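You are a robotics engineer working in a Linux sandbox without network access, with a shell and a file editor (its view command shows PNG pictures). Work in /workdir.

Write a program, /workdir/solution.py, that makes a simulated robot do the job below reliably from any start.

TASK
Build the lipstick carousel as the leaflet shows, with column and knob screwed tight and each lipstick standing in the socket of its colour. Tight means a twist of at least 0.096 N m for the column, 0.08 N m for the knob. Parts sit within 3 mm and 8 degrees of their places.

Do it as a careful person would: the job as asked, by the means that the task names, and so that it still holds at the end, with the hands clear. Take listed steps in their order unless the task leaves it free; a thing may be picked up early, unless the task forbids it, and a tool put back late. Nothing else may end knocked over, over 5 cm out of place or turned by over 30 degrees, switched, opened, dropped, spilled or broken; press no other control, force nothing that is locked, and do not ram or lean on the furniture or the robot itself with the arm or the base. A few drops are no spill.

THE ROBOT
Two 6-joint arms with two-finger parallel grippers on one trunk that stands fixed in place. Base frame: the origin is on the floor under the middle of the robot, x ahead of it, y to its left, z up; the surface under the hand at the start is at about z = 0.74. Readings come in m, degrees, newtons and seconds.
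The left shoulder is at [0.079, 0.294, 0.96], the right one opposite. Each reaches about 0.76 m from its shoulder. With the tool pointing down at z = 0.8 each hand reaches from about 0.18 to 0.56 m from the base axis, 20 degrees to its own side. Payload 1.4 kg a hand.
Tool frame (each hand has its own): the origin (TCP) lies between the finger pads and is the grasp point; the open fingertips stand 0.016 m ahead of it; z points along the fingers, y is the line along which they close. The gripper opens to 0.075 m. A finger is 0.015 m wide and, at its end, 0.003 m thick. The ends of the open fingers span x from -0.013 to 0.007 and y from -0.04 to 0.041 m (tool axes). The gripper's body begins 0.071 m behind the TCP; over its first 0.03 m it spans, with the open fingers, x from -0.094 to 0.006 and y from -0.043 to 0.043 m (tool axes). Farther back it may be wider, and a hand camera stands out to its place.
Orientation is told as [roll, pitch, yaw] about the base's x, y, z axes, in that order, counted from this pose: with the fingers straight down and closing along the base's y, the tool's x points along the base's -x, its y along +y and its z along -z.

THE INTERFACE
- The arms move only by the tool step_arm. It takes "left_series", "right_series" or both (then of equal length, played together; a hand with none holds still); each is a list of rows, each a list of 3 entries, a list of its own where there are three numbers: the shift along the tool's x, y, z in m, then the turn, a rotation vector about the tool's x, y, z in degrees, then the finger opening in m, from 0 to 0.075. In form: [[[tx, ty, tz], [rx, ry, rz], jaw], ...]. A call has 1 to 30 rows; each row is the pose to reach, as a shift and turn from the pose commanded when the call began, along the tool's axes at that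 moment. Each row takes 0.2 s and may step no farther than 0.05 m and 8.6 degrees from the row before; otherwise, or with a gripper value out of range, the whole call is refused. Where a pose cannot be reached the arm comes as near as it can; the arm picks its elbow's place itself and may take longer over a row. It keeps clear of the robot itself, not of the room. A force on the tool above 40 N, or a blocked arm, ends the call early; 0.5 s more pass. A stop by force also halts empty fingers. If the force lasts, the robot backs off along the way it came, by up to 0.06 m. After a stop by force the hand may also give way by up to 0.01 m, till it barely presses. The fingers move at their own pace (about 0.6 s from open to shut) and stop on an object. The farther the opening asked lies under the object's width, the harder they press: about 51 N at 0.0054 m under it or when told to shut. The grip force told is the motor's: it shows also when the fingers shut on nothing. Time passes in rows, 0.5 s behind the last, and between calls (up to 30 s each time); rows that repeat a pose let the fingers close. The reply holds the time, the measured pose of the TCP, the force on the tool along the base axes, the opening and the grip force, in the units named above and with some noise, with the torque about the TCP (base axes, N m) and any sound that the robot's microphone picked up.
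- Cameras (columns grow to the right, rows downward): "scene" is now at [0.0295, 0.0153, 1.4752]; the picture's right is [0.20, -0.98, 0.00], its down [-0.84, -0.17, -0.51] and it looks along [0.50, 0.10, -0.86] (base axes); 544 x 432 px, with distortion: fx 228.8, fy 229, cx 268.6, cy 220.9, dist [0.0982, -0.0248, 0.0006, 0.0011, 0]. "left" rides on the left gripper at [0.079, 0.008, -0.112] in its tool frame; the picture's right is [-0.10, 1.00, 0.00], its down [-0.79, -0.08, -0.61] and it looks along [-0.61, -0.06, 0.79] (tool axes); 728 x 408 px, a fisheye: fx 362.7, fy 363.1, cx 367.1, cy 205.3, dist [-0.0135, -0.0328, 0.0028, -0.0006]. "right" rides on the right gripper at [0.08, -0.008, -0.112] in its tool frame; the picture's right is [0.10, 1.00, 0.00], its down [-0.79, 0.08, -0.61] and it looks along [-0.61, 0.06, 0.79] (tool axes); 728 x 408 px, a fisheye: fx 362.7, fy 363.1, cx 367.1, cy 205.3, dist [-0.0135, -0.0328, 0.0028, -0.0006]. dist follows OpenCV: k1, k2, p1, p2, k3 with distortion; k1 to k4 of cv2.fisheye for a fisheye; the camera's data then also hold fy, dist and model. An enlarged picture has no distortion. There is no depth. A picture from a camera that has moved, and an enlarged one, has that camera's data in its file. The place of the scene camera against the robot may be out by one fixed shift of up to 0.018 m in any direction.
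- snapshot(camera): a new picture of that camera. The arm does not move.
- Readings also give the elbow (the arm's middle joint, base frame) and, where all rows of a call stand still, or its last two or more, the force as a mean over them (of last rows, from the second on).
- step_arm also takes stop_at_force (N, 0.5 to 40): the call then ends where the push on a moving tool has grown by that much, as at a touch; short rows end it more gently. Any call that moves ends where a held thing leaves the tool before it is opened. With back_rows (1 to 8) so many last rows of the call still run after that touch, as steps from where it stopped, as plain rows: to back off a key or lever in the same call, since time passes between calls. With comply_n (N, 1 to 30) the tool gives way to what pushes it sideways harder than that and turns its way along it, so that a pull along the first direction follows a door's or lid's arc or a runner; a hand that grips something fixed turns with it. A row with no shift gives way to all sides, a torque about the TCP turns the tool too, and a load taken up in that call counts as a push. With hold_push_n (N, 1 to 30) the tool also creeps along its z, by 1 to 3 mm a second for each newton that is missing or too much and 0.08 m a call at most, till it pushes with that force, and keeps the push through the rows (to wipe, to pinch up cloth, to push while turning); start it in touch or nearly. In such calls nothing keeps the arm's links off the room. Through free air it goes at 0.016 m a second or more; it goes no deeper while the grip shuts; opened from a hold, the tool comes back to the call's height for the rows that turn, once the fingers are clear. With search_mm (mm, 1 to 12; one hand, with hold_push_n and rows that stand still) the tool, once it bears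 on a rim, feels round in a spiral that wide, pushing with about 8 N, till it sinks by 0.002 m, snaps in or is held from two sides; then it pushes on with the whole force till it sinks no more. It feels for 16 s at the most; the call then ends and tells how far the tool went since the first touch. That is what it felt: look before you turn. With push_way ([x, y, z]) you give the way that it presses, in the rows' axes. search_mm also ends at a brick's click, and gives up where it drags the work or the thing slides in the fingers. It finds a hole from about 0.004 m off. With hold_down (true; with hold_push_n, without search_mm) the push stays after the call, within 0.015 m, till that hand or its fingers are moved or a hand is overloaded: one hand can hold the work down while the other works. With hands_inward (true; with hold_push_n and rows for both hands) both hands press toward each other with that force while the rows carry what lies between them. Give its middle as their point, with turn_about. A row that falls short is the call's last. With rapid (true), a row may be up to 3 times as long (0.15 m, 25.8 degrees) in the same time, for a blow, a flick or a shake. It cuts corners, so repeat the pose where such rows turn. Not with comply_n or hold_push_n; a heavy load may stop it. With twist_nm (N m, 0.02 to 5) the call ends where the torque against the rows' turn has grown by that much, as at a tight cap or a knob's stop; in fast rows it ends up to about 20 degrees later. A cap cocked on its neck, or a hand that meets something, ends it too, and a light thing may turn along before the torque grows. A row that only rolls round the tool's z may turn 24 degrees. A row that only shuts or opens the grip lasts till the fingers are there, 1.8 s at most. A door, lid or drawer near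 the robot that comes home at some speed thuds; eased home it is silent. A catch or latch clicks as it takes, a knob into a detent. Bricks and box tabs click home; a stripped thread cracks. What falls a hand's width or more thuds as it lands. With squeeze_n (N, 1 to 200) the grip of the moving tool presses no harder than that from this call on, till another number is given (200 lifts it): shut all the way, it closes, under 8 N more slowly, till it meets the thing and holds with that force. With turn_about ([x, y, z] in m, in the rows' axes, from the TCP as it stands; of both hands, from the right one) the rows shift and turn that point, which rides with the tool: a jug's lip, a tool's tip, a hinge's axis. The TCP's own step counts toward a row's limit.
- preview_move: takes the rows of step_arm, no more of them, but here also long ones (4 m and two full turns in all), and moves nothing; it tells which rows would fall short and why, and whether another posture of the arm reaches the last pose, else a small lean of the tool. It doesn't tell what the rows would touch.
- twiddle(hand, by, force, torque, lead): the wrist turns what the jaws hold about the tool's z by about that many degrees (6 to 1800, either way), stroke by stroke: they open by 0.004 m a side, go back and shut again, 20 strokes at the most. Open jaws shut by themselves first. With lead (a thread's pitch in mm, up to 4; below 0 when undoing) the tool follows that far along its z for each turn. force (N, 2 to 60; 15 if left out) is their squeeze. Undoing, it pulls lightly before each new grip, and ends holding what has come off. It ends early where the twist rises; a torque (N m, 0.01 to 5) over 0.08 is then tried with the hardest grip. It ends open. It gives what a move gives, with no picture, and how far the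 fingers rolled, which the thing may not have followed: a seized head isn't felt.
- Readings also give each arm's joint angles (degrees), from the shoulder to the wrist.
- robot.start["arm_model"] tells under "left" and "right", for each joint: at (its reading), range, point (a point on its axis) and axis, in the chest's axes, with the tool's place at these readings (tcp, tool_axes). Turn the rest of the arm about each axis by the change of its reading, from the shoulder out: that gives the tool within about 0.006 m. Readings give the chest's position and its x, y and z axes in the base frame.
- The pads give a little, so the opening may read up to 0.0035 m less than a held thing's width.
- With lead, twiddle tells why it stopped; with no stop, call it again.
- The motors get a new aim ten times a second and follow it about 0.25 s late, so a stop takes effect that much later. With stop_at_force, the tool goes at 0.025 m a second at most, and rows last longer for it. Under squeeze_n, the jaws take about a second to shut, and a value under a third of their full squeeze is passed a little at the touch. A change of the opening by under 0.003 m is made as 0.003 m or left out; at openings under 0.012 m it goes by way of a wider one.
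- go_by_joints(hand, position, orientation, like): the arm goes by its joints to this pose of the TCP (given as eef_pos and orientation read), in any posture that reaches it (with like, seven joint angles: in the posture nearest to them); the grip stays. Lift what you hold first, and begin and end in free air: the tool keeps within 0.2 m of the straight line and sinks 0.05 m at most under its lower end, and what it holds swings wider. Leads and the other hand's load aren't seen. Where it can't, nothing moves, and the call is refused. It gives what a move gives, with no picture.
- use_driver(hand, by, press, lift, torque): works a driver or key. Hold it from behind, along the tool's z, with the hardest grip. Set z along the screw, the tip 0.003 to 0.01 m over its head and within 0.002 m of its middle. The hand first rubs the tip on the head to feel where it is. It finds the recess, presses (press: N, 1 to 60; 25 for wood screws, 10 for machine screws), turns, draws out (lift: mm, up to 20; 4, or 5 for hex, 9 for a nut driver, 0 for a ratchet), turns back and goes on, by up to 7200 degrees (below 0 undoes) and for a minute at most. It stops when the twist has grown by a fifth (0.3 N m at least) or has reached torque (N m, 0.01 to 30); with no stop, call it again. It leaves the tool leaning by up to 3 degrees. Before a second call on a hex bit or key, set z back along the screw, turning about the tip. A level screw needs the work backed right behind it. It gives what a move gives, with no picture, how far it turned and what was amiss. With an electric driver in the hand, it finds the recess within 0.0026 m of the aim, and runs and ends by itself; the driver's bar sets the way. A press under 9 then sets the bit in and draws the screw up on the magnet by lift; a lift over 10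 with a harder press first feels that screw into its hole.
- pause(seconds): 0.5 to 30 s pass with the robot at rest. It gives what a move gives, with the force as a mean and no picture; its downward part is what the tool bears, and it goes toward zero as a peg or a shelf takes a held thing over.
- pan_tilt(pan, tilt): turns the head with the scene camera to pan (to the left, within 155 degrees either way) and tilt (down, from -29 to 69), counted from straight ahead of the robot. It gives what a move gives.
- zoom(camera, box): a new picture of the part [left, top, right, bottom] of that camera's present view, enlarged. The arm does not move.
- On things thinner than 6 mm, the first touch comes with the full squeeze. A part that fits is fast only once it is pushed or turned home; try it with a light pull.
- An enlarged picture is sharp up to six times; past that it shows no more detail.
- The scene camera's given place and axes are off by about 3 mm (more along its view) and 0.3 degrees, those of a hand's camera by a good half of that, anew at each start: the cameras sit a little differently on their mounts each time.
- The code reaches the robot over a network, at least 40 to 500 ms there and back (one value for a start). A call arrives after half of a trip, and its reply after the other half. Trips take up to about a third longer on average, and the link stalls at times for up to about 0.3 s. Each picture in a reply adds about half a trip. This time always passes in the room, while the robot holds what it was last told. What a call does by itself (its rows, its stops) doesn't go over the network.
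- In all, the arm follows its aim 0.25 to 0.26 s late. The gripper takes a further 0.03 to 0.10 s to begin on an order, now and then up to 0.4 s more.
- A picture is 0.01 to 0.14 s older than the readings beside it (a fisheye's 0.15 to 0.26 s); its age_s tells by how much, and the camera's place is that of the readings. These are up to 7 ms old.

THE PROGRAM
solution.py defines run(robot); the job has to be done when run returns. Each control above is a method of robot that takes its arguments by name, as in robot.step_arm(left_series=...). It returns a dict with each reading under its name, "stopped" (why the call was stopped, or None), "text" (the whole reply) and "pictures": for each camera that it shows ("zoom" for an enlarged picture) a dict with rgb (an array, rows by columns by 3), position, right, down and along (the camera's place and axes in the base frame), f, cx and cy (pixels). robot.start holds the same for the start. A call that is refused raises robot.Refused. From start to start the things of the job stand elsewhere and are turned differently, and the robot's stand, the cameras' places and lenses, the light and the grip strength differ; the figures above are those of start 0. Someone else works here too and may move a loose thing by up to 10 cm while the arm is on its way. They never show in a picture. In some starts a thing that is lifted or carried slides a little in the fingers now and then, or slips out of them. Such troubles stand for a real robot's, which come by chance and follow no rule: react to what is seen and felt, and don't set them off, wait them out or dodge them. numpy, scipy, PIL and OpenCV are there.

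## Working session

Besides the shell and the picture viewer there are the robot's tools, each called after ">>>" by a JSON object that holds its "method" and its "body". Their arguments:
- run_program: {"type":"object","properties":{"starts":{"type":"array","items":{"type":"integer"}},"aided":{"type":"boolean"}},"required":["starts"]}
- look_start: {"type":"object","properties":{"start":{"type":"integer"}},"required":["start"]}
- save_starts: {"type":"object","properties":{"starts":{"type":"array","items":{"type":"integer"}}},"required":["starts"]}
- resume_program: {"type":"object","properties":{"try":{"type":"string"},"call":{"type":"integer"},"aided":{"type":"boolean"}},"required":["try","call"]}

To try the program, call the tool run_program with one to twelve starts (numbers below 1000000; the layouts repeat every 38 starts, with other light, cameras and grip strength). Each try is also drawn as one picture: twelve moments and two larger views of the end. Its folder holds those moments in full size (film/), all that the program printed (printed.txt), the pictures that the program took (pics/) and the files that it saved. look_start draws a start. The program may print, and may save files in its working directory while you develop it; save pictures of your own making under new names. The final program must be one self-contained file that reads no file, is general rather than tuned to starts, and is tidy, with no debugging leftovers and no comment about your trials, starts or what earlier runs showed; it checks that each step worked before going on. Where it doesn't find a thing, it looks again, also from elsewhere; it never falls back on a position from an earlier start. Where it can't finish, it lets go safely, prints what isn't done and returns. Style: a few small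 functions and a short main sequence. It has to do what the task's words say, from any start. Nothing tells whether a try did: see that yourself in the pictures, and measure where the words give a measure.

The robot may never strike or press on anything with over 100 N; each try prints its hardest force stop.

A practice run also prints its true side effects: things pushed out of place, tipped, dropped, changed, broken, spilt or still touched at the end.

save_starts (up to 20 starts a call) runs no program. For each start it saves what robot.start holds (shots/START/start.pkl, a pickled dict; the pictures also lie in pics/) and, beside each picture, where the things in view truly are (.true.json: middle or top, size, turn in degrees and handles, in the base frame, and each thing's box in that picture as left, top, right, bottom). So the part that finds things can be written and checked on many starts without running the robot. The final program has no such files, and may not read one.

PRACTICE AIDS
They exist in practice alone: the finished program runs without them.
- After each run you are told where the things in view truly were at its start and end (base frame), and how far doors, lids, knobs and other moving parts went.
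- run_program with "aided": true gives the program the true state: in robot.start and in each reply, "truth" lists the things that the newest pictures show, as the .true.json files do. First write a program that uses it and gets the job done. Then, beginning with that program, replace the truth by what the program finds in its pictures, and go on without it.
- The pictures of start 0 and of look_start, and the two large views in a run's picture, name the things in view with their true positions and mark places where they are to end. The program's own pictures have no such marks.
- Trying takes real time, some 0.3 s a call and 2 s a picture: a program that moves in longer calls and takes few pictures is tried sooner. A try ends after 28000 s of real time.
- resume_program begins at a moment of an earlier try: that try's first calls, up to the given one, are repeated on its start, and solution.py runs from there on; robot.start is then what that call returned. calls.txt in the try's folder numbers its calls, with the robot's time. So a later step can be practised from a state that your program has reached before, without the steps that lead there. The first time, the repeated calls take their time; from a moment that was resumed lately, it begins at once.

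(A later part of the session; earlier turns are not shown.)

```bash
cd /workdir; ls; ls runs | tail -8; wc -l src/*; ls runs/027_start3 runs/027_start3/film
```

```text
pics
runs
shots
solution.py
src
start0
tools
view
023_start16
024_start16
025_start0
025_start1
025_start2
025_start3
026_start3
027_start3
  121 src/10_geometry.py
  168 src/20_shapes.py
  111 src/25_parts.py
  295 src/30_vision.py
  201 src/35_finding.py
   57 src/40_gripper.py
  108 src/45_kinematics.py
  201 src/50_arm.py
  123 src/55_grips.py
  127 src/60_bench.py
  119 src/65_search.py
  126 src/68_planning.py
  189 src/70_handling.py
   95 src/80_main.py
 2041 total
runs/027_start3:
calls.txt
cp_105.pkl
cp_127.pkl
cp_149.pkl
cp_158.pkl
cp_204.pkl
cp_283.pkl
cp_305.pkl
cp_345.pkl
cp_end.pkl
cp_v107.pkl
cp_v113.pkl
cp_v127.pkl
cp_v129.pkl
cp_v135.pkl
cp_v149.pkl
cp_v158.pkl
cp_v160.pkl
cp_v168.pkl
cp_v174.pkl
cp_v176.pkl
cp_v183.pkl
cp_v204.pkl
cp_v285.pkl
cp_v292.pkl
cp_v303.pkl
cp_v305.pkl
cp_v308.pkl
cp_v318.pkl
cp_v324.pkl
cp_v326.pkl
cp_v332.pkl
cp_v345.pkl
film
film.png
log.txt
pics
printed.txt
solution.py

runs/027_start3/film:
00_258s.png
01_289s.png
02_337s.png
03_375s.png
04_443s.png
05_496s.png
06_580s.png
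07_644s.png
08_757s.png
09_841s.png
10_984s.png
11_1084s.png
```

```bash
cd /workdir; cat src/10_geometry.py src/20_shapes.py src/25_parts.py src/30_vision.py
```

```text
"""Builds the lipstick carousel: ring, lower tier, dividers, column, upper tier, knob, lipsticks.

All places are 4x4 poses in the board's frame: the origin is where the post's axis meets the
board's top, x points away from the robot, z up. Lengths are in metres, angles in radians.
"""
import collections
import contextlib
import functools

import cv2
import numpy as np
from scipy import ndimage
from scipy.optimize import linear_sum_assignment
from scipy.sparse.csgraph import dijkstra
from scipy.spatial.distance import cdist
from scipy.spatial.transform import Rotation

MM = 0.001
DEG = np.pi / 180
X, Y, Z = np.eye(3)
HERE = np.eye(4)
RANDOM = np.random.default_rng(0)
inv = np.linalg.inv
norm = np.linalg.norm


# ---------------------------------------------------------------- poses

def unit(v):
    return v / (norm(v, axis=-1, keepdims=True) + 1e-12)


def pose(turn=(0, 0, 0), at=(0, 0, 0)):
    """Poses from rotation vectors and places; stacks are allowed."""
    turn, at = np.broadcast_arrays(np.asarray(turn, float), np.asarray(at, float))
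    T = np.tile(np.eye(4), turn.shape[:-1] + (1, 1))
    T[..., :3, :3] = Rotation.from_rotvec(turn.reshape(-1, 3).copy()).as_matrix().reshape(turn.shape + (3,))
    T[..., :3, 3] = at
    return T


def shift(x=0.0, y=0.0, z=0.0):
    return pose(at=np.stack(np.broadcast_arrays(x, y, z), -1))


def spin(axis, angle):
    return pose(np.multiply.outer(angle, axis))


def frame(z, at, x=X):
    """The pose at a place with this z axis and its x axis as near to the given one as may be."""
    z = unit(np.asarray(z, float))
    y = np.cross(z, x)
    y = unit(y if norm(y) > 1e-3 else np.cross(z, Y + Z / 2))
    T = pose(at=at)
    T[:3, :3] = np.column_stack([np.cross(y, z), y, z])
    return T


def carry(T, points):
    """Points moved by a pose, or by each pose of a stack."""
    points = np.asarray(points, float)
    at = T[..., :3, 3] if points.ndim == 1 else T[..., None, :3, 3]
    return points @ np.swapaxes(T[..., :3, :3], -1, -2) + at


def nudge(T, twist):
    """A pose turned about its own origin by twist[:3] and shifted by twist[3:], in outer axes."""
    twist = np.asarray(twist, float)
    out = pose(twist[..., :3]) @ T
    out[..., :3, 3] = T[..., :3, 3] + twist[..., 3:]
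    return out


def gap(A, B):
    """The twist that nudges A onto B."""
    turn = B[..., :3, :3] @ np.swapaxes(A[..., :3, :3], -1, -2)
    turn = Rotation.from_matrix(turn.reshape(-1, 3, 3)).as_rotvec().reshape(turn.shape[:-1])
    return np.concatenate([turn, B[..., :3, 3] - A[..., :3, 3]], -1)


def between(A, B, step, turn=6 * DEG):
    """Poses on the straight way from A to B, at most a step or a turn apart; B is the last."""
    twist = gap(A, B)
    count = int(np.ceil(max(norm(twist[:3]) / turn, norm(twist[3:]) / step, 1)))
    return nudge(A, np.outer(np.arange(1, count + 1) / count, twist))


def spread(turn, move, axes=np.eye(3)):
    """The covariance of a twist, from standard deviations about and along the given axes."""
    both = np.kron(np.eye(2), axes)
    return both @ np.diag(np.r_[np.ones(3) * turn, np.ones(3) * move] ** 2) @ both.T


def repivot(offset):
    """Maps a twist about one point to the same motion told about a point this much farther on."""
    A = np.eye(6)
    A[3:, :3] = np.cross(offset, np.eye(3))
    return A


def angle_between(a, b):
    return np.arccos(np.clip(unit(a) @ unit(b), -1, 1))


def wrap(angle, period=2 * np.pi):
    return (angle + period / 2) % period - period / 2


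def grid(*axes):
    """All combinations of the given values, one in each row."""
    return np.stack(np.meshgrid(*axes, indexing="ij"), -1).reshape(-1, len(axes))


def circle(count):
    turn = np.arange(count) * 2 * np.pi / count
    return np.column_stack([np.cos(turn), np.sin(turn), 0 * turn])


class Trouble(Exception):
    """A step did not work out."""
# ---------------------------------------------------------------- shapes

class Shape:
    """A rigid thing: solids for clearance and hiding, and the edges by which pictures show it.

    The methods that build it take millimetres. Each edge names the colour on its inner side.
    """

    def __init__(self):
        self.tubes, self.boxes, self.balls = np.zeros((0, 6)), np.zeros((0, 6)), np.zeros((0, 4))
        self.rims, self.domes, self.flanks, self.bands, self.lines = [], [], [], [], []
        self.low, self.high = np.zeros(3), np.zeros(3)

    def reach_to(self, low, high):
        self.low, self.high = np.minimum(self.low, low), np.maximum(self.high, high)
        return self

    def tube(self, outer, low, high, inner=None, at=(0, 0)):
        inner = -outer if inner is None else inner
        row = [*at, (outer + inner) / 2, (outer - inner) / 2, (high + low) / 2, (high - low) / 2]
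        self.tubes = np.vstack([self.tubes, np.array(row) * MM])
        return self.reach_to(np.r_[np.subtract(at, outer), low] * MM, np.r_[np.add(at, outer), high] * MM)

    def box(self, low, high):
        low, high = np.minimum(low, high) * MM, np.maximum(low, high) * MM
        self.boxes = np.vstack([self.boxes, np.r_[high + low, high - low] / 2])
        return self.reach_to(low, high)

    def of_balls(self, balls):
        """Rows of x, y, z and radius, in metres."""
        self.balls = balls
        self.low, self.high = (balls[:, :3] - balls[:, 3:]).min(0), (balls[:, :3] + balls[:, 3:]).max(0)
        return self

    def rim(self, radius, height, colour, at=(0, 0), outline=False):
        """A level circle. With a radius below 0 it rims a hole; outline keeps only the far side
        (1) or the near side (-1)."""
        self.rims.append((np.r_[at, height] * MM, radius * MM, colour, outline))
        return self

    def dome(self, radius, low, high, colour):
        """The outline of the upper half of an ellipsoid."""
        self.domes.append((low * MM * Z, np.array([radius, radius, high - low]) * MM, colour))
        return self

    def flank(self, start, end, radius, colour, side=None):
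        """The two sides of a round bar as the eye sees them, or only the one toward side."""
        self.flanks.append((np.array(start) * MM, np.array(end) * MM, radius * MM, colour, side))
        return self

    def line(self, start, end, out, colour):
        self.lines.append((np.array(start) * MM, np.array(end) * MM, np.array(out, float), colour))
        return self

    def band(self, radius, low, high, colour):
        """The two edges of a band round a bar of this colour."""
        self.bands += [(radius * MM, low * MM, Z, colour), (radius * MM, high * MM, -Z, colour)]
        return self

    def bar(self, radius, low, high, colour, bevel=0.8):
        """An upright round bar with its whole outline."""
        self.tube(radius, low, high).flank((0, 0, low + 2), (0, 0, high - 2), radius, colour)
        return self.rim(radius, low + bevel, colour, outline=-1).rim(radius, high - bevel, colour, outline=1)

    def distance(self, points):
        """How far points in the shape's own frame lie outside it."""
        p = points.astype(np.float32)[..., None, :]
        best = np.full(points.shape[:-1], 9.0, np.float32)
        if len(self.tubes):
            x, y, middle, wall, level, height = self.tubes.T.astype(np.float32)
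            a = np.abs(np.hypot(p[..., 0] - x, p[..., 1] - y) - middle) - wall
            b = np.abs(p[..., 2] - level) - height
            best = np.where((a > 0) & (b > 0), np.hypot(a, b), np.maximum(a, b)).min(-1)
        if len(self.boxes):
            boxes = self.boxes.astype(np.float32)
            a, b, c = (np.abs(p[..., i] - boxes[:, i]) - boxes[:, i + 3] for i in range(3))
            out = np.sqrt(np.maximum(a, 0) ** 2 + np.maximum(b, 0) ** 2 + np.maximum(c, 0) ** 2)
            best = np.minimum(best, (out + np.minimum(np.maximum(np.maximum(a, b), c), 0)).min(-1))
        if len(self.balls):
            best = np.minimum(best, (cdist(points, self.balls[:, :3]) - self.balls[:, 3]).min(-1))
        return best

    def skin(self):
        """Points on the outside, as balls of no size."""
        points = []
        for x, y, middle, wall, level, height in self.tubes:
            round_it = (middle + wall) * circle(int(8 + (middle + wall) / (2.5 * MM))) + [x, y, level]
            points += [round_it + z * Z for z in np.linspace(-height, height, 2 + int(height / (8 * MM)))]
        for box in self.boxes:
            points.append(box[:3] + grid(*(np.linspace(-a, a, 2 + int(a / (8 * MM))) for a in box[3:])))
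        return np.pad(np.vstack(points), ((0, 0), (0, 1)))

    def edges(self, eye, pitch):
        """Points on the edges, about pitch apart, with directions along and out, and colours."""
        found = []

        def stretch(start, end, out, colour):
            count = int(np.clip(norm(end - start) / pitch, 3, 110))
            points = start + np.outer((np.arange(count) + 0.5) / count, end - start)
            found.append((points, np.tile(unit(end - start), (count, 1)), np.tile(out, (count, 1)), colour))

        for middle, radius, colour, outline in self.rims:
            out = circle(int(np.clip(2 * np.pi * abs(radius) / pitch, 12, 140)))
            if outline:
                facing = ((eye - middle - radius * out) * out).sum(1) > 0
                out = out[facing == (outline * (eye[2] - middle[2]) < 0)]
            found.append((middle + abs(radius) * out, np.cross(Z, out), np.sign(radius) * out, colour))
        for middle, scale, colour in self.domes:
            toward = (eye - middle) / scale
            cos = 1 / max(norm(toward), 1)
            ball = carry(frame(toward, cos * unit(toward)), np.sqrt(1 - cos ** 2) * circle(int(7 * scale[0] / pitch) + 9))
            ball = ball[ball[:, 2] > 0]
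            out = unit(ball / scale)
            found.append((middle + scale * ball, unit(np.cross(out, eye - middle - scale * ball)), out, colour))
        for start, end, radius, colour, side in self.flanks:
            along = unit(end - start)
            toward = eye - start - ((eye - start) @ along) * along
            cos = radius / max(norm(toward), radius)
            if cos < 1:
                for sign in (-1, 1):
                    out = cos * unit(toward) + sign * np.sqrt(1 - cos ** 2) * np.cross(along, unit(toward))
                    if side is None or min(out @ np.transpose(side)) > 0:
                        stretch(start + radius * out, end + radius * out, out, colour)
        for radius, level, out, colour in self.bands:
            front = circle(40)[circle(40) @ unit(eye * [1, 1, 0]) > 0.5]
            found.append((radius * front + level * Z, np.cross(Z, front), np.tile(out, (len(front), 1)), colour))
        for line in self.lines:
            stretch(*line)
        colours = np.concatenate([np.full(len(edge[0]), edge[3], object) for edge in found])
        return *(np.vstack([edge[i] for edge in found]) for i in range(3)), colours


def bounds(shape, T):
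    middle, half = carry(T, (shape.high + shape.low) / 2), np.abs(T[:3, :3]) @ (shape.high - shape.low) / 2
    return middle - half, middle + half


def nearby(points, things, reach):
    """Those of the things that come within reach of the box round the points."""
    low, high = points.min(0) - reach, points.max(0) + reach
    return [thing for thing in things for a, b in [bounds(*thing)] if (a < high).all() and (b > low).all()]


def clearance(points, things, most=30 * MM):
    """The distance from points to the nearest of things, a list of (shape, pose), up to most."""
    flat = points.reshape(-1, 3).astype(np.float32)
    best = np.broadcast_to(most, points.shape[:-1]).astype(np.float32).reshape(-1)
    columns = np.ascontiguousarray(flat.T)
    for shape, T in things:
        low, high = np.float32(bounds(shape, T))[..., None]
        near = np.flatnonzero(((columns + best > low) & (columns - best < high)).all(0))
        if len(near):
            best[near] = np.minimum(best[near], shape.distance((flat[near] - T[:3, 3]) @ T[:3, :3]))
    return best.reshape(points.shape[:-1])


def room_for(balls, poses, things, most=30 * MM):
    """For each pose of a set of balls, how far the set stays clear of things."""
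    return (clearance(carry(poses, balls[:, :3]), things, most + balls[:, 3]) - balls[:, 3]).min(-1)


def in_sight(eye, points, things):
    """Which of the points the eye can see past things."""
    if not len(points):
        return np.zeros(0, bool)
    steps = np.r_[1.5, 2.3, 3.2, 4.5, 6, 8, np.arange(10, 40, 2.5), np.arange(40, 110, 4)] * MM
    rays = points[:, None] + steps[:, None] * unit(eye - points)[:, None]
    return clearance(rays, nearby(rays[:, [0, -1]].reshape(-1, 3), things, 0), 1 * MM).min(1) >= 0
# ---------------------------------------------------------------- the kit, in millimetres

TABLE = -12 * MM
HOLDERS = [(66, -108), (66, -160), (66, -212), (8, -108), (8, -160)]
PEGS = [(-62, -108), (-62, -190)]
RACK = [(48, 88), (48, 118), (48, 148), (48, 178)]


def make_board():
    """The board with its holders, pegs and rack, and the rim of the foot where that belongs."""
    s = Shape().box((-99.3, -389.3, -12), (99.3, 389.3, 0))
    for sign in (-1, 1):
        for level, way in ((-1, Z), (-9, -Z)):
            s.flank((sign * 98.6, -385, level), (sign * 98.6, 385, level), 1, "board", [sign * X, way])
            s.flank((-95, sign * 388.5, level), (95, sign * 388.5, level), 1, "board", [sign * Y, way])
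    s.rim(59.8, 14, "bright", outline=1).rim(60.1, 13.7, "bright", outline=-1)
    for at in HOLDERS:
        s.tube(14.8, 0, 7.5, 10.8, at).rim(14.8, 7.8, "bright", at).rim(-10.75, 7.9, "bright", at)
    for at in PEGS:
        s.tube(4.5, 0, 8, at=at).rim(4.5, 8.3, "bright", at)
    for x, y in RACK:
        for sign in (-1, 1):
            s.box((x - 20, y + sign * 2, 0), (x + 20, y + sign * 5, 12))
    return s


def beyond_board(x, y):
    return np.maximum(np.abs(x) - 0.1, np.abs(y) - 0.39)


BOARD = make_board()
ROOM = (Shape().box((-235, -600, -200), (600, 600, -12)).box((-900, -800, -200), (800, -585, 900))
        .box((-900, 660, -200), (800, 800, 900)).box((570, -800, -200), (800, 800, 900)))
STAND = (Shape().box((-80, -422, 795), (167, 422, 860)).tube(35, 850, 1600, at=(-35, 0))
         .tube(45, 850, 975, at=(60, 300)).tube(45, 850, 975, at=(60, -300)))


def make_foot():
    s = Shape().tube(59.8, 0, 13.7).tube(5, 12, 66)
    return s.rim(59.8, 14, "bright", outline=1).rim(60.1, 13.7, "bright", outline=-1)


def make_ring():
    return Shape().tube(23.9, 0, 7.7, 5.8).rim(23.9, 7.7, "bright").rim(-5.6, 7.7, "bright")


def make_lower_tier():
    s = Shape().tube(77.5, 0, 5, 5.6).tube(77, 0, 19.6, 74.8).tube(13.8, 0, 29.3, 5.6)
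    s.rim(77.2, 19.9, "bright").rim(-74.3, 19.9, "bright").rim(78.1, 2, "bright", outline=-1)
    s.rim(13.9, 29.4, "bright").rim(-5.4, 29.5, "bright")
    for way in circle(4):
        for side in np.outer((-1, 1), np.cross(Z, way)):
            s.box(16.8 * way + 2 * side, 73.2 * way + 4.8 * side + 14.6 * Z)
            for off, out in ((1.85, -side), (5, side)):
< truncated lines 344-407 >
...0), 0.06),
    "board": ((-0.08, 0.06), (-0.04, 0.12), 0.05),
    "white": ((0.04, 0.07), (0.10, 0.19), 0.05),
    "gold": ((0.12, 0.40), (0.42, 1.05), 0.065),
    "rose": ((0.26, 0.04), (0.53, 0.07), 0.07),
    "red": ((0.95, 0.03), (1.60, 0.03), 0.2),
    "orange": ((0.64, 0.68), (0.79, 1.10), 0.14),
    "brown": ((0.40, 0.30), (0.56, 0.52), 0.08),
    "pink": ((0.35, -0.10), (0.63, -0.07), 0.07),
    "purple": ((0.55, -0.32), (0.82, -0.68), 0.14),
}


class View:
    """A picture with its lens and its place. The robot's own parts are masked out."""

    def __init__(self, picture, place, cast=(0, 0)):
        self.lens = {key: value for key, value in picture.items() if key != "rgb"}
        self.rgb, self.place, self.cast = picture["rgb"], place, np.asarray(cast, np.float32)
        self.masked = np.zeros(self.rgb.shape[:2], np.uint8)
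        self.fence = None
        self.maps = {}
        if picture.get("model") == "fisheye":
            cv2.circle(self.masked, (int(picture["cx"]), int(picture["cy"])), int(picture["f"] * 1.48),
                       2, int(picture["f"]))

    def project(self, points):
        x, y, z = np.moveaxis((points - self.place[:3, 3]) @ self.place[:3, :3], -1, 0)
        lens, k = self.lens, self.lens.get("dist")
        if lens.get("model") == "fisheye":
            r = np.hypot(x, y) + 1e-9
            t = np.minimum(np.arctan2(r, z), 1.3)
            scale = t * np.polyval([*k[::-1], 1], t * t) / r
            a, b = x * scale, y * scale
        else:
            a, b = x / np.maximum(z, 1e-3), y / np.maximum(z, 1e-3)
            if k is not None:
                r2 = np.minimum(a * a + b * b, 3.5)
                scale = np.polyval([k[4], k[1], k[0], 1], r2)
                a, b = (a * scale + 2 * k[2] * a * b + k[3] * (r2 + 2 * a * a),
                        b * scale + 2 * k[3] * a * b + k[2] * (r2 + 2 * b * b))
        return np.stack([lens["f"] * a + lens["cx"], lens.get("fy", lens["f"]) * b + lens["cy"]], -1)

    def pick(self, image, pixels, outside=0, how=cv2.INTER_LINEAR):
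        """The values of an image of this view's size at any array of pixel places."""
        flat = np.clip(pixels.reshape(-1, 2), -9, 9999).astype(np.float32)
        rows = np.pad(flat, ((0, 512 - len(flat) % 512), (0, 0))).reshape(-1, 512, 2)
        values = cv2.remap(image, rows, None, how, borderValue=outside)
        return values.reshape(-1, *image.shape[2:])[:len(flat)].reshape(pixels.shape[:-1] + image.shape[2:])

    def mask(self, outlines, margin):
        """Masks the convex hull of each set of points, widened by margin pixels."""
        covered = np.zeros_like(self.masked)
        for points in outlines:
            hull = cv2.convexHull(np.clip(self.project(points), -9999, 9999).round().astype(np.int32))
            cv2.fillConvexPoly(covered, hull, 1)
            cv2.polylines(covered, [hull], True, 1, 2 * margin + 1)
        self.masked = np.maximum(self.masked, covered)

    def shows(self, points, pixels=None):
        """Which points are in the picture and not behind the robot."""
        pixels = self.project(points) if pixels is None else pixels
        state = self.pick(self.masked, pixels, 2, cv2.INTER_NEAREST)
        if self.fence is None:
            return state == 0
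        return state <= (points @ self.fence[:3] > self.fence[3])

    def pixel_size(self, point):
        return norm(point - self.place[:3, 3]) / self.lens["f"]

    def tint(self, rgb):
        log = np.log(np.maximum(rgb, 0) + 4, dtype=np.float32)
        return log[..., :2] - log[..., 1:] - self.cast

    def likeness(self, colour):
        """For each pixel, how well it has this colour, from 0 to 1."""
        if "tint" not in self.maps:
            self.maps["tint"] = self.tint(cv2.GaussianBlur(self.rgb.astype(np.float32), (0, 0), 1.0))
        if colour not in self.maps:
            if colour == "dark":
                grey = self.rgb.mean(2, dtype=np.float32)
                self.maps[colour] = 1 - grey / (cv2.GaussianBlur(grey, (0, 0), self.lens["f"] / 45) + 1)
            elif colour == "vivid":
                self.maps[colour] = np.clip(2.5 * self.maps["tint"][..., 0] - 0.3, 0, 1)
            else:
                self.maps[colour] = likeness(self.maps["tint"], colour)
        return self.maps[colour]


def likeness(tint, colour):
    start, end, width = (np.array(value, np.float32) for value in COLOURS[colour])
    share = np.clip((tint - start) @ (end - start) / ((end - start) ** 2).sum(), 0, 1)
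    off = ((tint - start - share[..., None] * (end - start)) ** 2).sum(-1) / width ** 2
    return 1 / (1 + off ** 2)


def colour_cast(picture):
    """How far a camera's colours are off, judged by the wooden table."""
    tint = View(picture, None).tint(cv2.blur(picture["rgb"], (5, 5)).astype(np.float32))
    tint = tint[picture["rgb"].mean(2) > 60] - WOOD
    cast = np.zeros(2)
    for reach in (0.14, 0.08, 0.05):
        near = norm(tint - cast, axis=1) < reach
        cast = np.median(tint[near], 0) if near.sum() > 500 else cast
    return cast


def find_edges(view, points, along, out, colours, reach):
    """Seeks each edge across its line, within reach pixels.

    Returns the unit normals, the pixels found and which of them are plain enough to use.
    """
    pixels = view.project(points)
    tangent = unit(view.project(points + along * 1e-4) - pixels)
    normal = tangent[:, ::-1] * [1, -1]
    normal *= np.sign(((view.project(points + out * 1e-4) - pixels) * normal).sum(1))[:, None]
    stride = max(0.5, reach / 10)
    steps = np.arange(-reach - 5 * stride, reach + 5.01 * stride, stride)
    places = pixels[:, None] + steps[:, None] * normal[:, None]
    places = places + np.multiply.outer([-1, 0, 1], tangent)[:, :, None]
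    rgb = view.pick(view.rgb, places, how=cv2.INTER_CUBIC).mean(0, dtype=np.float32)
    rgb = ndimage.gaussian_filter1d(rgb, 1.0, axis=1)
    level = rgb.mean((1, 2))[:, None, None] + 15
    fall = (rgb[:, 3:-5] - rgb[:, 5:-3]) / level
    tint = view.tint(rgb)
    strength, trust = norm(fall, axis=2) / 1.7, np.ones(fall.shape[:2])
    for colour in set(colours):
        rows = colours == colour
        if colour in ("bright", "dark"):
            strength[rows] = fall[rows].mean(2) * (1 if colour == "bright" else -1)
        elif colour == "vivid":
            strength[rows] = (np.ptp(rgb[rows, 3:-5], axis=2) - np.ptp(rgb[rows, 5:-3], axis=2)) / level[rows, 0]
        elif colour == "board":
            strength[rows] = fall[rows] @ [-2.5, 1.5, 1.0]
        elif colour != "any":
            match = likeness(tint[rows], colour)
            trust[rows] = 0.1 + 0.9 * match[:, :-8] * (1 - 0.7 * match[:, 8:])
    steps, rows = steps[4:-4], np.arange(len(points))
    peak = (strength[:, 1:-1] >= strength[:, :-2]) & (strength[:, 1:-1] >= strength[:, 2:])
    score = (np.sqrt(np.maximum(strength, 0)) * trust * np.exp(-0.5 * (steps / reach) ** 2))[:, 1:-1] * peak
    best = score.argmax(1) + 1
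    before, top, after = (strength[rows, best + k] for k in (-1, 0, 1))
    offset = steps[best] + stride * np.clip((before - after) / np.minimum(2 * (before + after - 2 * top), -1e-9), -1, 1)
    found = pixels + offset[:, None] * normal
    plain = (score.max(1) > 0.04) & (top > 0.025) & view.shows(points, found)
    return normal, found, plain


class Fit:
    """The pose that lays a shape's edges on those in the views, near a guess with a covariance.

    share is the part of the edges in sight that the pictures bear out, count their number, and
    info what they tell about a twist of the pose.
    """

    def __init__(self, shape, guess, doubt, views, hiders=(), reach=6 * MM, start=None, slop=0.12 * MM):
        self.shape, self.pose, self.slop, sighted = shape, guess if start is None else start, slop, None
        for step in (1, 0.6, 0.35, 0.2, 0.1, 0):
            if sighted is None or norm(gap(sighted, self.pose) * np.repeat([0.04, 1], 3)) > 2 * MM:
                sighted = self.pose
                edges = [self.edges_in(view, hiders) for view in views]
            matches = [self.match(view, *edge, reach * step) for view, edge in zip(views, edges)]
            for _ in range(3):
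                self.info, pull, self.count = map(sum, zip(*(self.weigh(*match) for match in matches)))
                self.doubt = inv(self.info + inv(doubt))
                self.pose = nudge(self.pose, self.doubt @ (pull - np.linalg.solve(doubt, gap(guess, self.pose))))
        self.total = sum(len(edge[0]) for edge in edges)
        self.share, self.merit = self.count / max(self.total, 15 + 6 * len(views)), self.count - 0.35 * self.total

    def edges_in(self, view, hiders):
        T, eye = self.pose, view.place[:3, 3]
        size = norm(T[:3, 3] - eye) / view.lens["f"]
        points, along, out, colours = self.shape.edges(carry(inv(T), eye), np.clip(5 * size, 1.2 * MM, 4 * MM))
        keep = view.shows(carry(T, points))
        keep[keep] = in_sight(eye, carry(T, (points + 0.5 * MM * out)[keep]), [(self.shape, T), *hiders])
        return points[keep], along[keep], out[keep], colours[keep]

    def match(self, view, points, along, out, colours, reach):
        if not len(points):
            return view, points, np.zeros((0, 2)), np.zeros((0, 2)), 1.0, 1.0
        there, turn = carry(self.pose, points), self.pose[:3, :3].T
        size = np.median(norm(there - view.place[:3, 3], axis=1)) / view.lens["f"]
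        noise = np.hypot(0.3, self.slop / size)
        reach = np.clip(reach / size, 5 * noise, 40)
        normal, found, plain = find_edges(view, there, along @ turn, out @ turn, colours, reach)
        return view, points[plain], normal[plain], found[plain], noise, max(1.3 * noise, reach / 5)

    def weigh(self, view, points, normal, found, noise, slack):
        there = carry(self.pose, points)
        pixels = view.project(there)
        miss = ((found - pixels) * normal).sum(1)
        slope = np.stack([((view.project(there + 1e-5 * e) - pixels) * normal).sum(1) / 1e-5 for e in (X, Y, Z)], 1)
        jacobian = np.hstack([np.cross(there - self.pose[:3, 3], slope), slope])
        weight = 1 / (1 + (miss / slack) ** 2) / slack ** 2 / (2 + len(points) / 60)
        return (jacobian.T * weight) @ jacobian, (jacobian.T * weight) @ miss, (np.abs(miss) < 2.2 * noise).sum()


def climb(score, guess, doubt, rounds=8, count=300):
    """The pose near a guess that scores best, by drawing from a narrowing cloud of poses."""
    middle, cloud = np.zeros(6), doubt
    for _ in range(rounds):
        twists = RANDOM.multivariate_normal(middle, cloud, count, method="cholesky")
        far = (twists @ inv(doubt) * twists).sum(1)
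        best = twists[np.argsort(0.002 * far - score(nudge(guess, twists)))[:count // 10]]
        cloud = 0.3 * cloud + 0.7 * (best - middle).T @ (best - middle) / len(best)
        middle = best.mean(0)
    return nudge(guess, middle)


def peaks(places, scores, count, apart):
    """The indices of the best scores whose places lie apart."""
    scores, found = scores.astype(float), []
    while len(found) < count and np.isfinite(scores).any():
        found.append(scores.argmax())
        scores[norm(places - places[found[-1]], axis=1) < apart] = -np.inf
    return found


def agreement(view, patches, poses):
    """How well, at each pose, the view has the colour of each patch (points, colour, weight)."""
    total = 0
    for points, colour, weight in patches:
        there = carry(poses, points)
        pixels = view.project(there)
        match = view.pick(view.likeness(colour), pixels)
        total = total + weight * ((match - 0.4) * view.shows(there, pixels)).sum(-1)
    return total


def contrast(view, points, out, poses):
    """How much, at each pose, the view changes across a shape's edges."""
    if not len(points):
        return np.zeros(len(poses))
    some, image = RANDOM.permutation(len(points))[:90], np.log(cv2.blur(view.rgb, (3, 3)) + np.float32(8))
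    inner, outer = (view.project(carry(poses, (points + side * out)[some]).astype(np.float32)) for side in (-1.3 * MM, 1.3 * MM))
    change = np.abs(view.pick(image, inner) - view.pick(image, outer)).max(-1)
    return (np.minimum(change, 0.2) * view.shows(carry(poses, points[some]), outer)).mean(-1)


def board_patches():
    """Points on and round the board with the colours that they should have."""
    flat = np.vstack([grid([-135, -112, -104, -96, -88, -65, 0, 65, 88, 96, 104, 112, 135], range(-375, 376, 25), [0]),
                      grid(range(-90, 91, 20), [-425, -402, -394, -386, -378, 378, 386, 394, 402, 425], [0])]) * MM
    on = beyond_board(*flat.T[:2]) < 0
    top = np.vstack([flat[on], 68 * MM * circle(30), 76 * MM * circle(30)])
    top = top[BOARD.distance(top + 6 * MM * Z) > 5 * MM]
    foot = np.vstack([radius * MM * circle(30) for radius in (30, 46, 55)]) + 14 * MM * Z
    holders = np.vstack([13 * MM * circle(10) + np.r_[at, 8] * MM for at in HOLDERS])
    return [(top, "board", 1 / 300), (flat[~on] + TABLE * Z / 2, "wood", 1 / 300),
            (foot, "white", 1 / 150), (holders, "white", 1 / 200)]


BOARD_PATCHES = board_patches()


def locate_camera(view, doubt, hiders=()):
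    """Corrects a view's place by the board that it shows. doubt is about the camera's own place.

    Returns what the picture told about that place, or None if it did not show the board well.
    """
    to_board = repivot(-view.place[:3, 3])
    doubt = to_board @ doubt @ to_board.T
    looseness = np.sqrt(np.trace(doubt[3:, 3:]))
    starts, least = [HERE], 30
    if looseness > 6 * MM:
        starts += [climb(lambda poses: agreement(view, BOARD_PATCHES, poses), HERE, doubt, 10) for _ in range(3)]
        least = 120
    fits = [Fit(BOARD, HERE, doubt, [view], hiders, np.clip(2 * looseness, 3 * MM, 6 * MM), start) for start in starts]
    best = max(fits, key=lambda fit: fit.count)
    if best.share < 0.45 or best.count < least:
        return None
    view.place = inv(best.pose) @ view.place
    return to_board.T @ best.info @ to_board


def find_board(view):
    """The board's pose in the robot's frame from a view of the scene camera, or None."""
    def score(poses):
        return agreement(view, BOARD_PATCHES, poses)

    x, y, yaw = grid(np.arange(0.28, 0.7, 0.025), np.arange(-0.35, 0.36, 0.035), np.arange(-70, 71, 7) * DEG).T
    guesses = shift(x, y, 0.752) @ spin(Z, yaw)
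    scores, fits = np.concatenate([score(some) for some in np.array_split(guesses, 20)]), []
    for guess in guesses[peaks(guesses[:, :3, 3], scores, 4, 0.06)]:
        guess = climb(score, guess, spread([0.3 * DEG, 0.3 * DEG, 4 * DEG], [20 * MM, 25 * MM, 10 * MM]))
        fits.append(Fit(BOARD, guess, spread([0.3 * DEG, 0.3 * DEG, 1 * DEG], 10 * MM), [view], reach=10 * MM))
    best = max(fits, key=lambda fit: fit.count * fit.share)
    foot_seen = view.shows(carry(best.pose, 60 * MM * circle(20))).mean() > 0.5
    return best.pose if best.share > 0.4 and best.count > 100 and foot_seen else None
```

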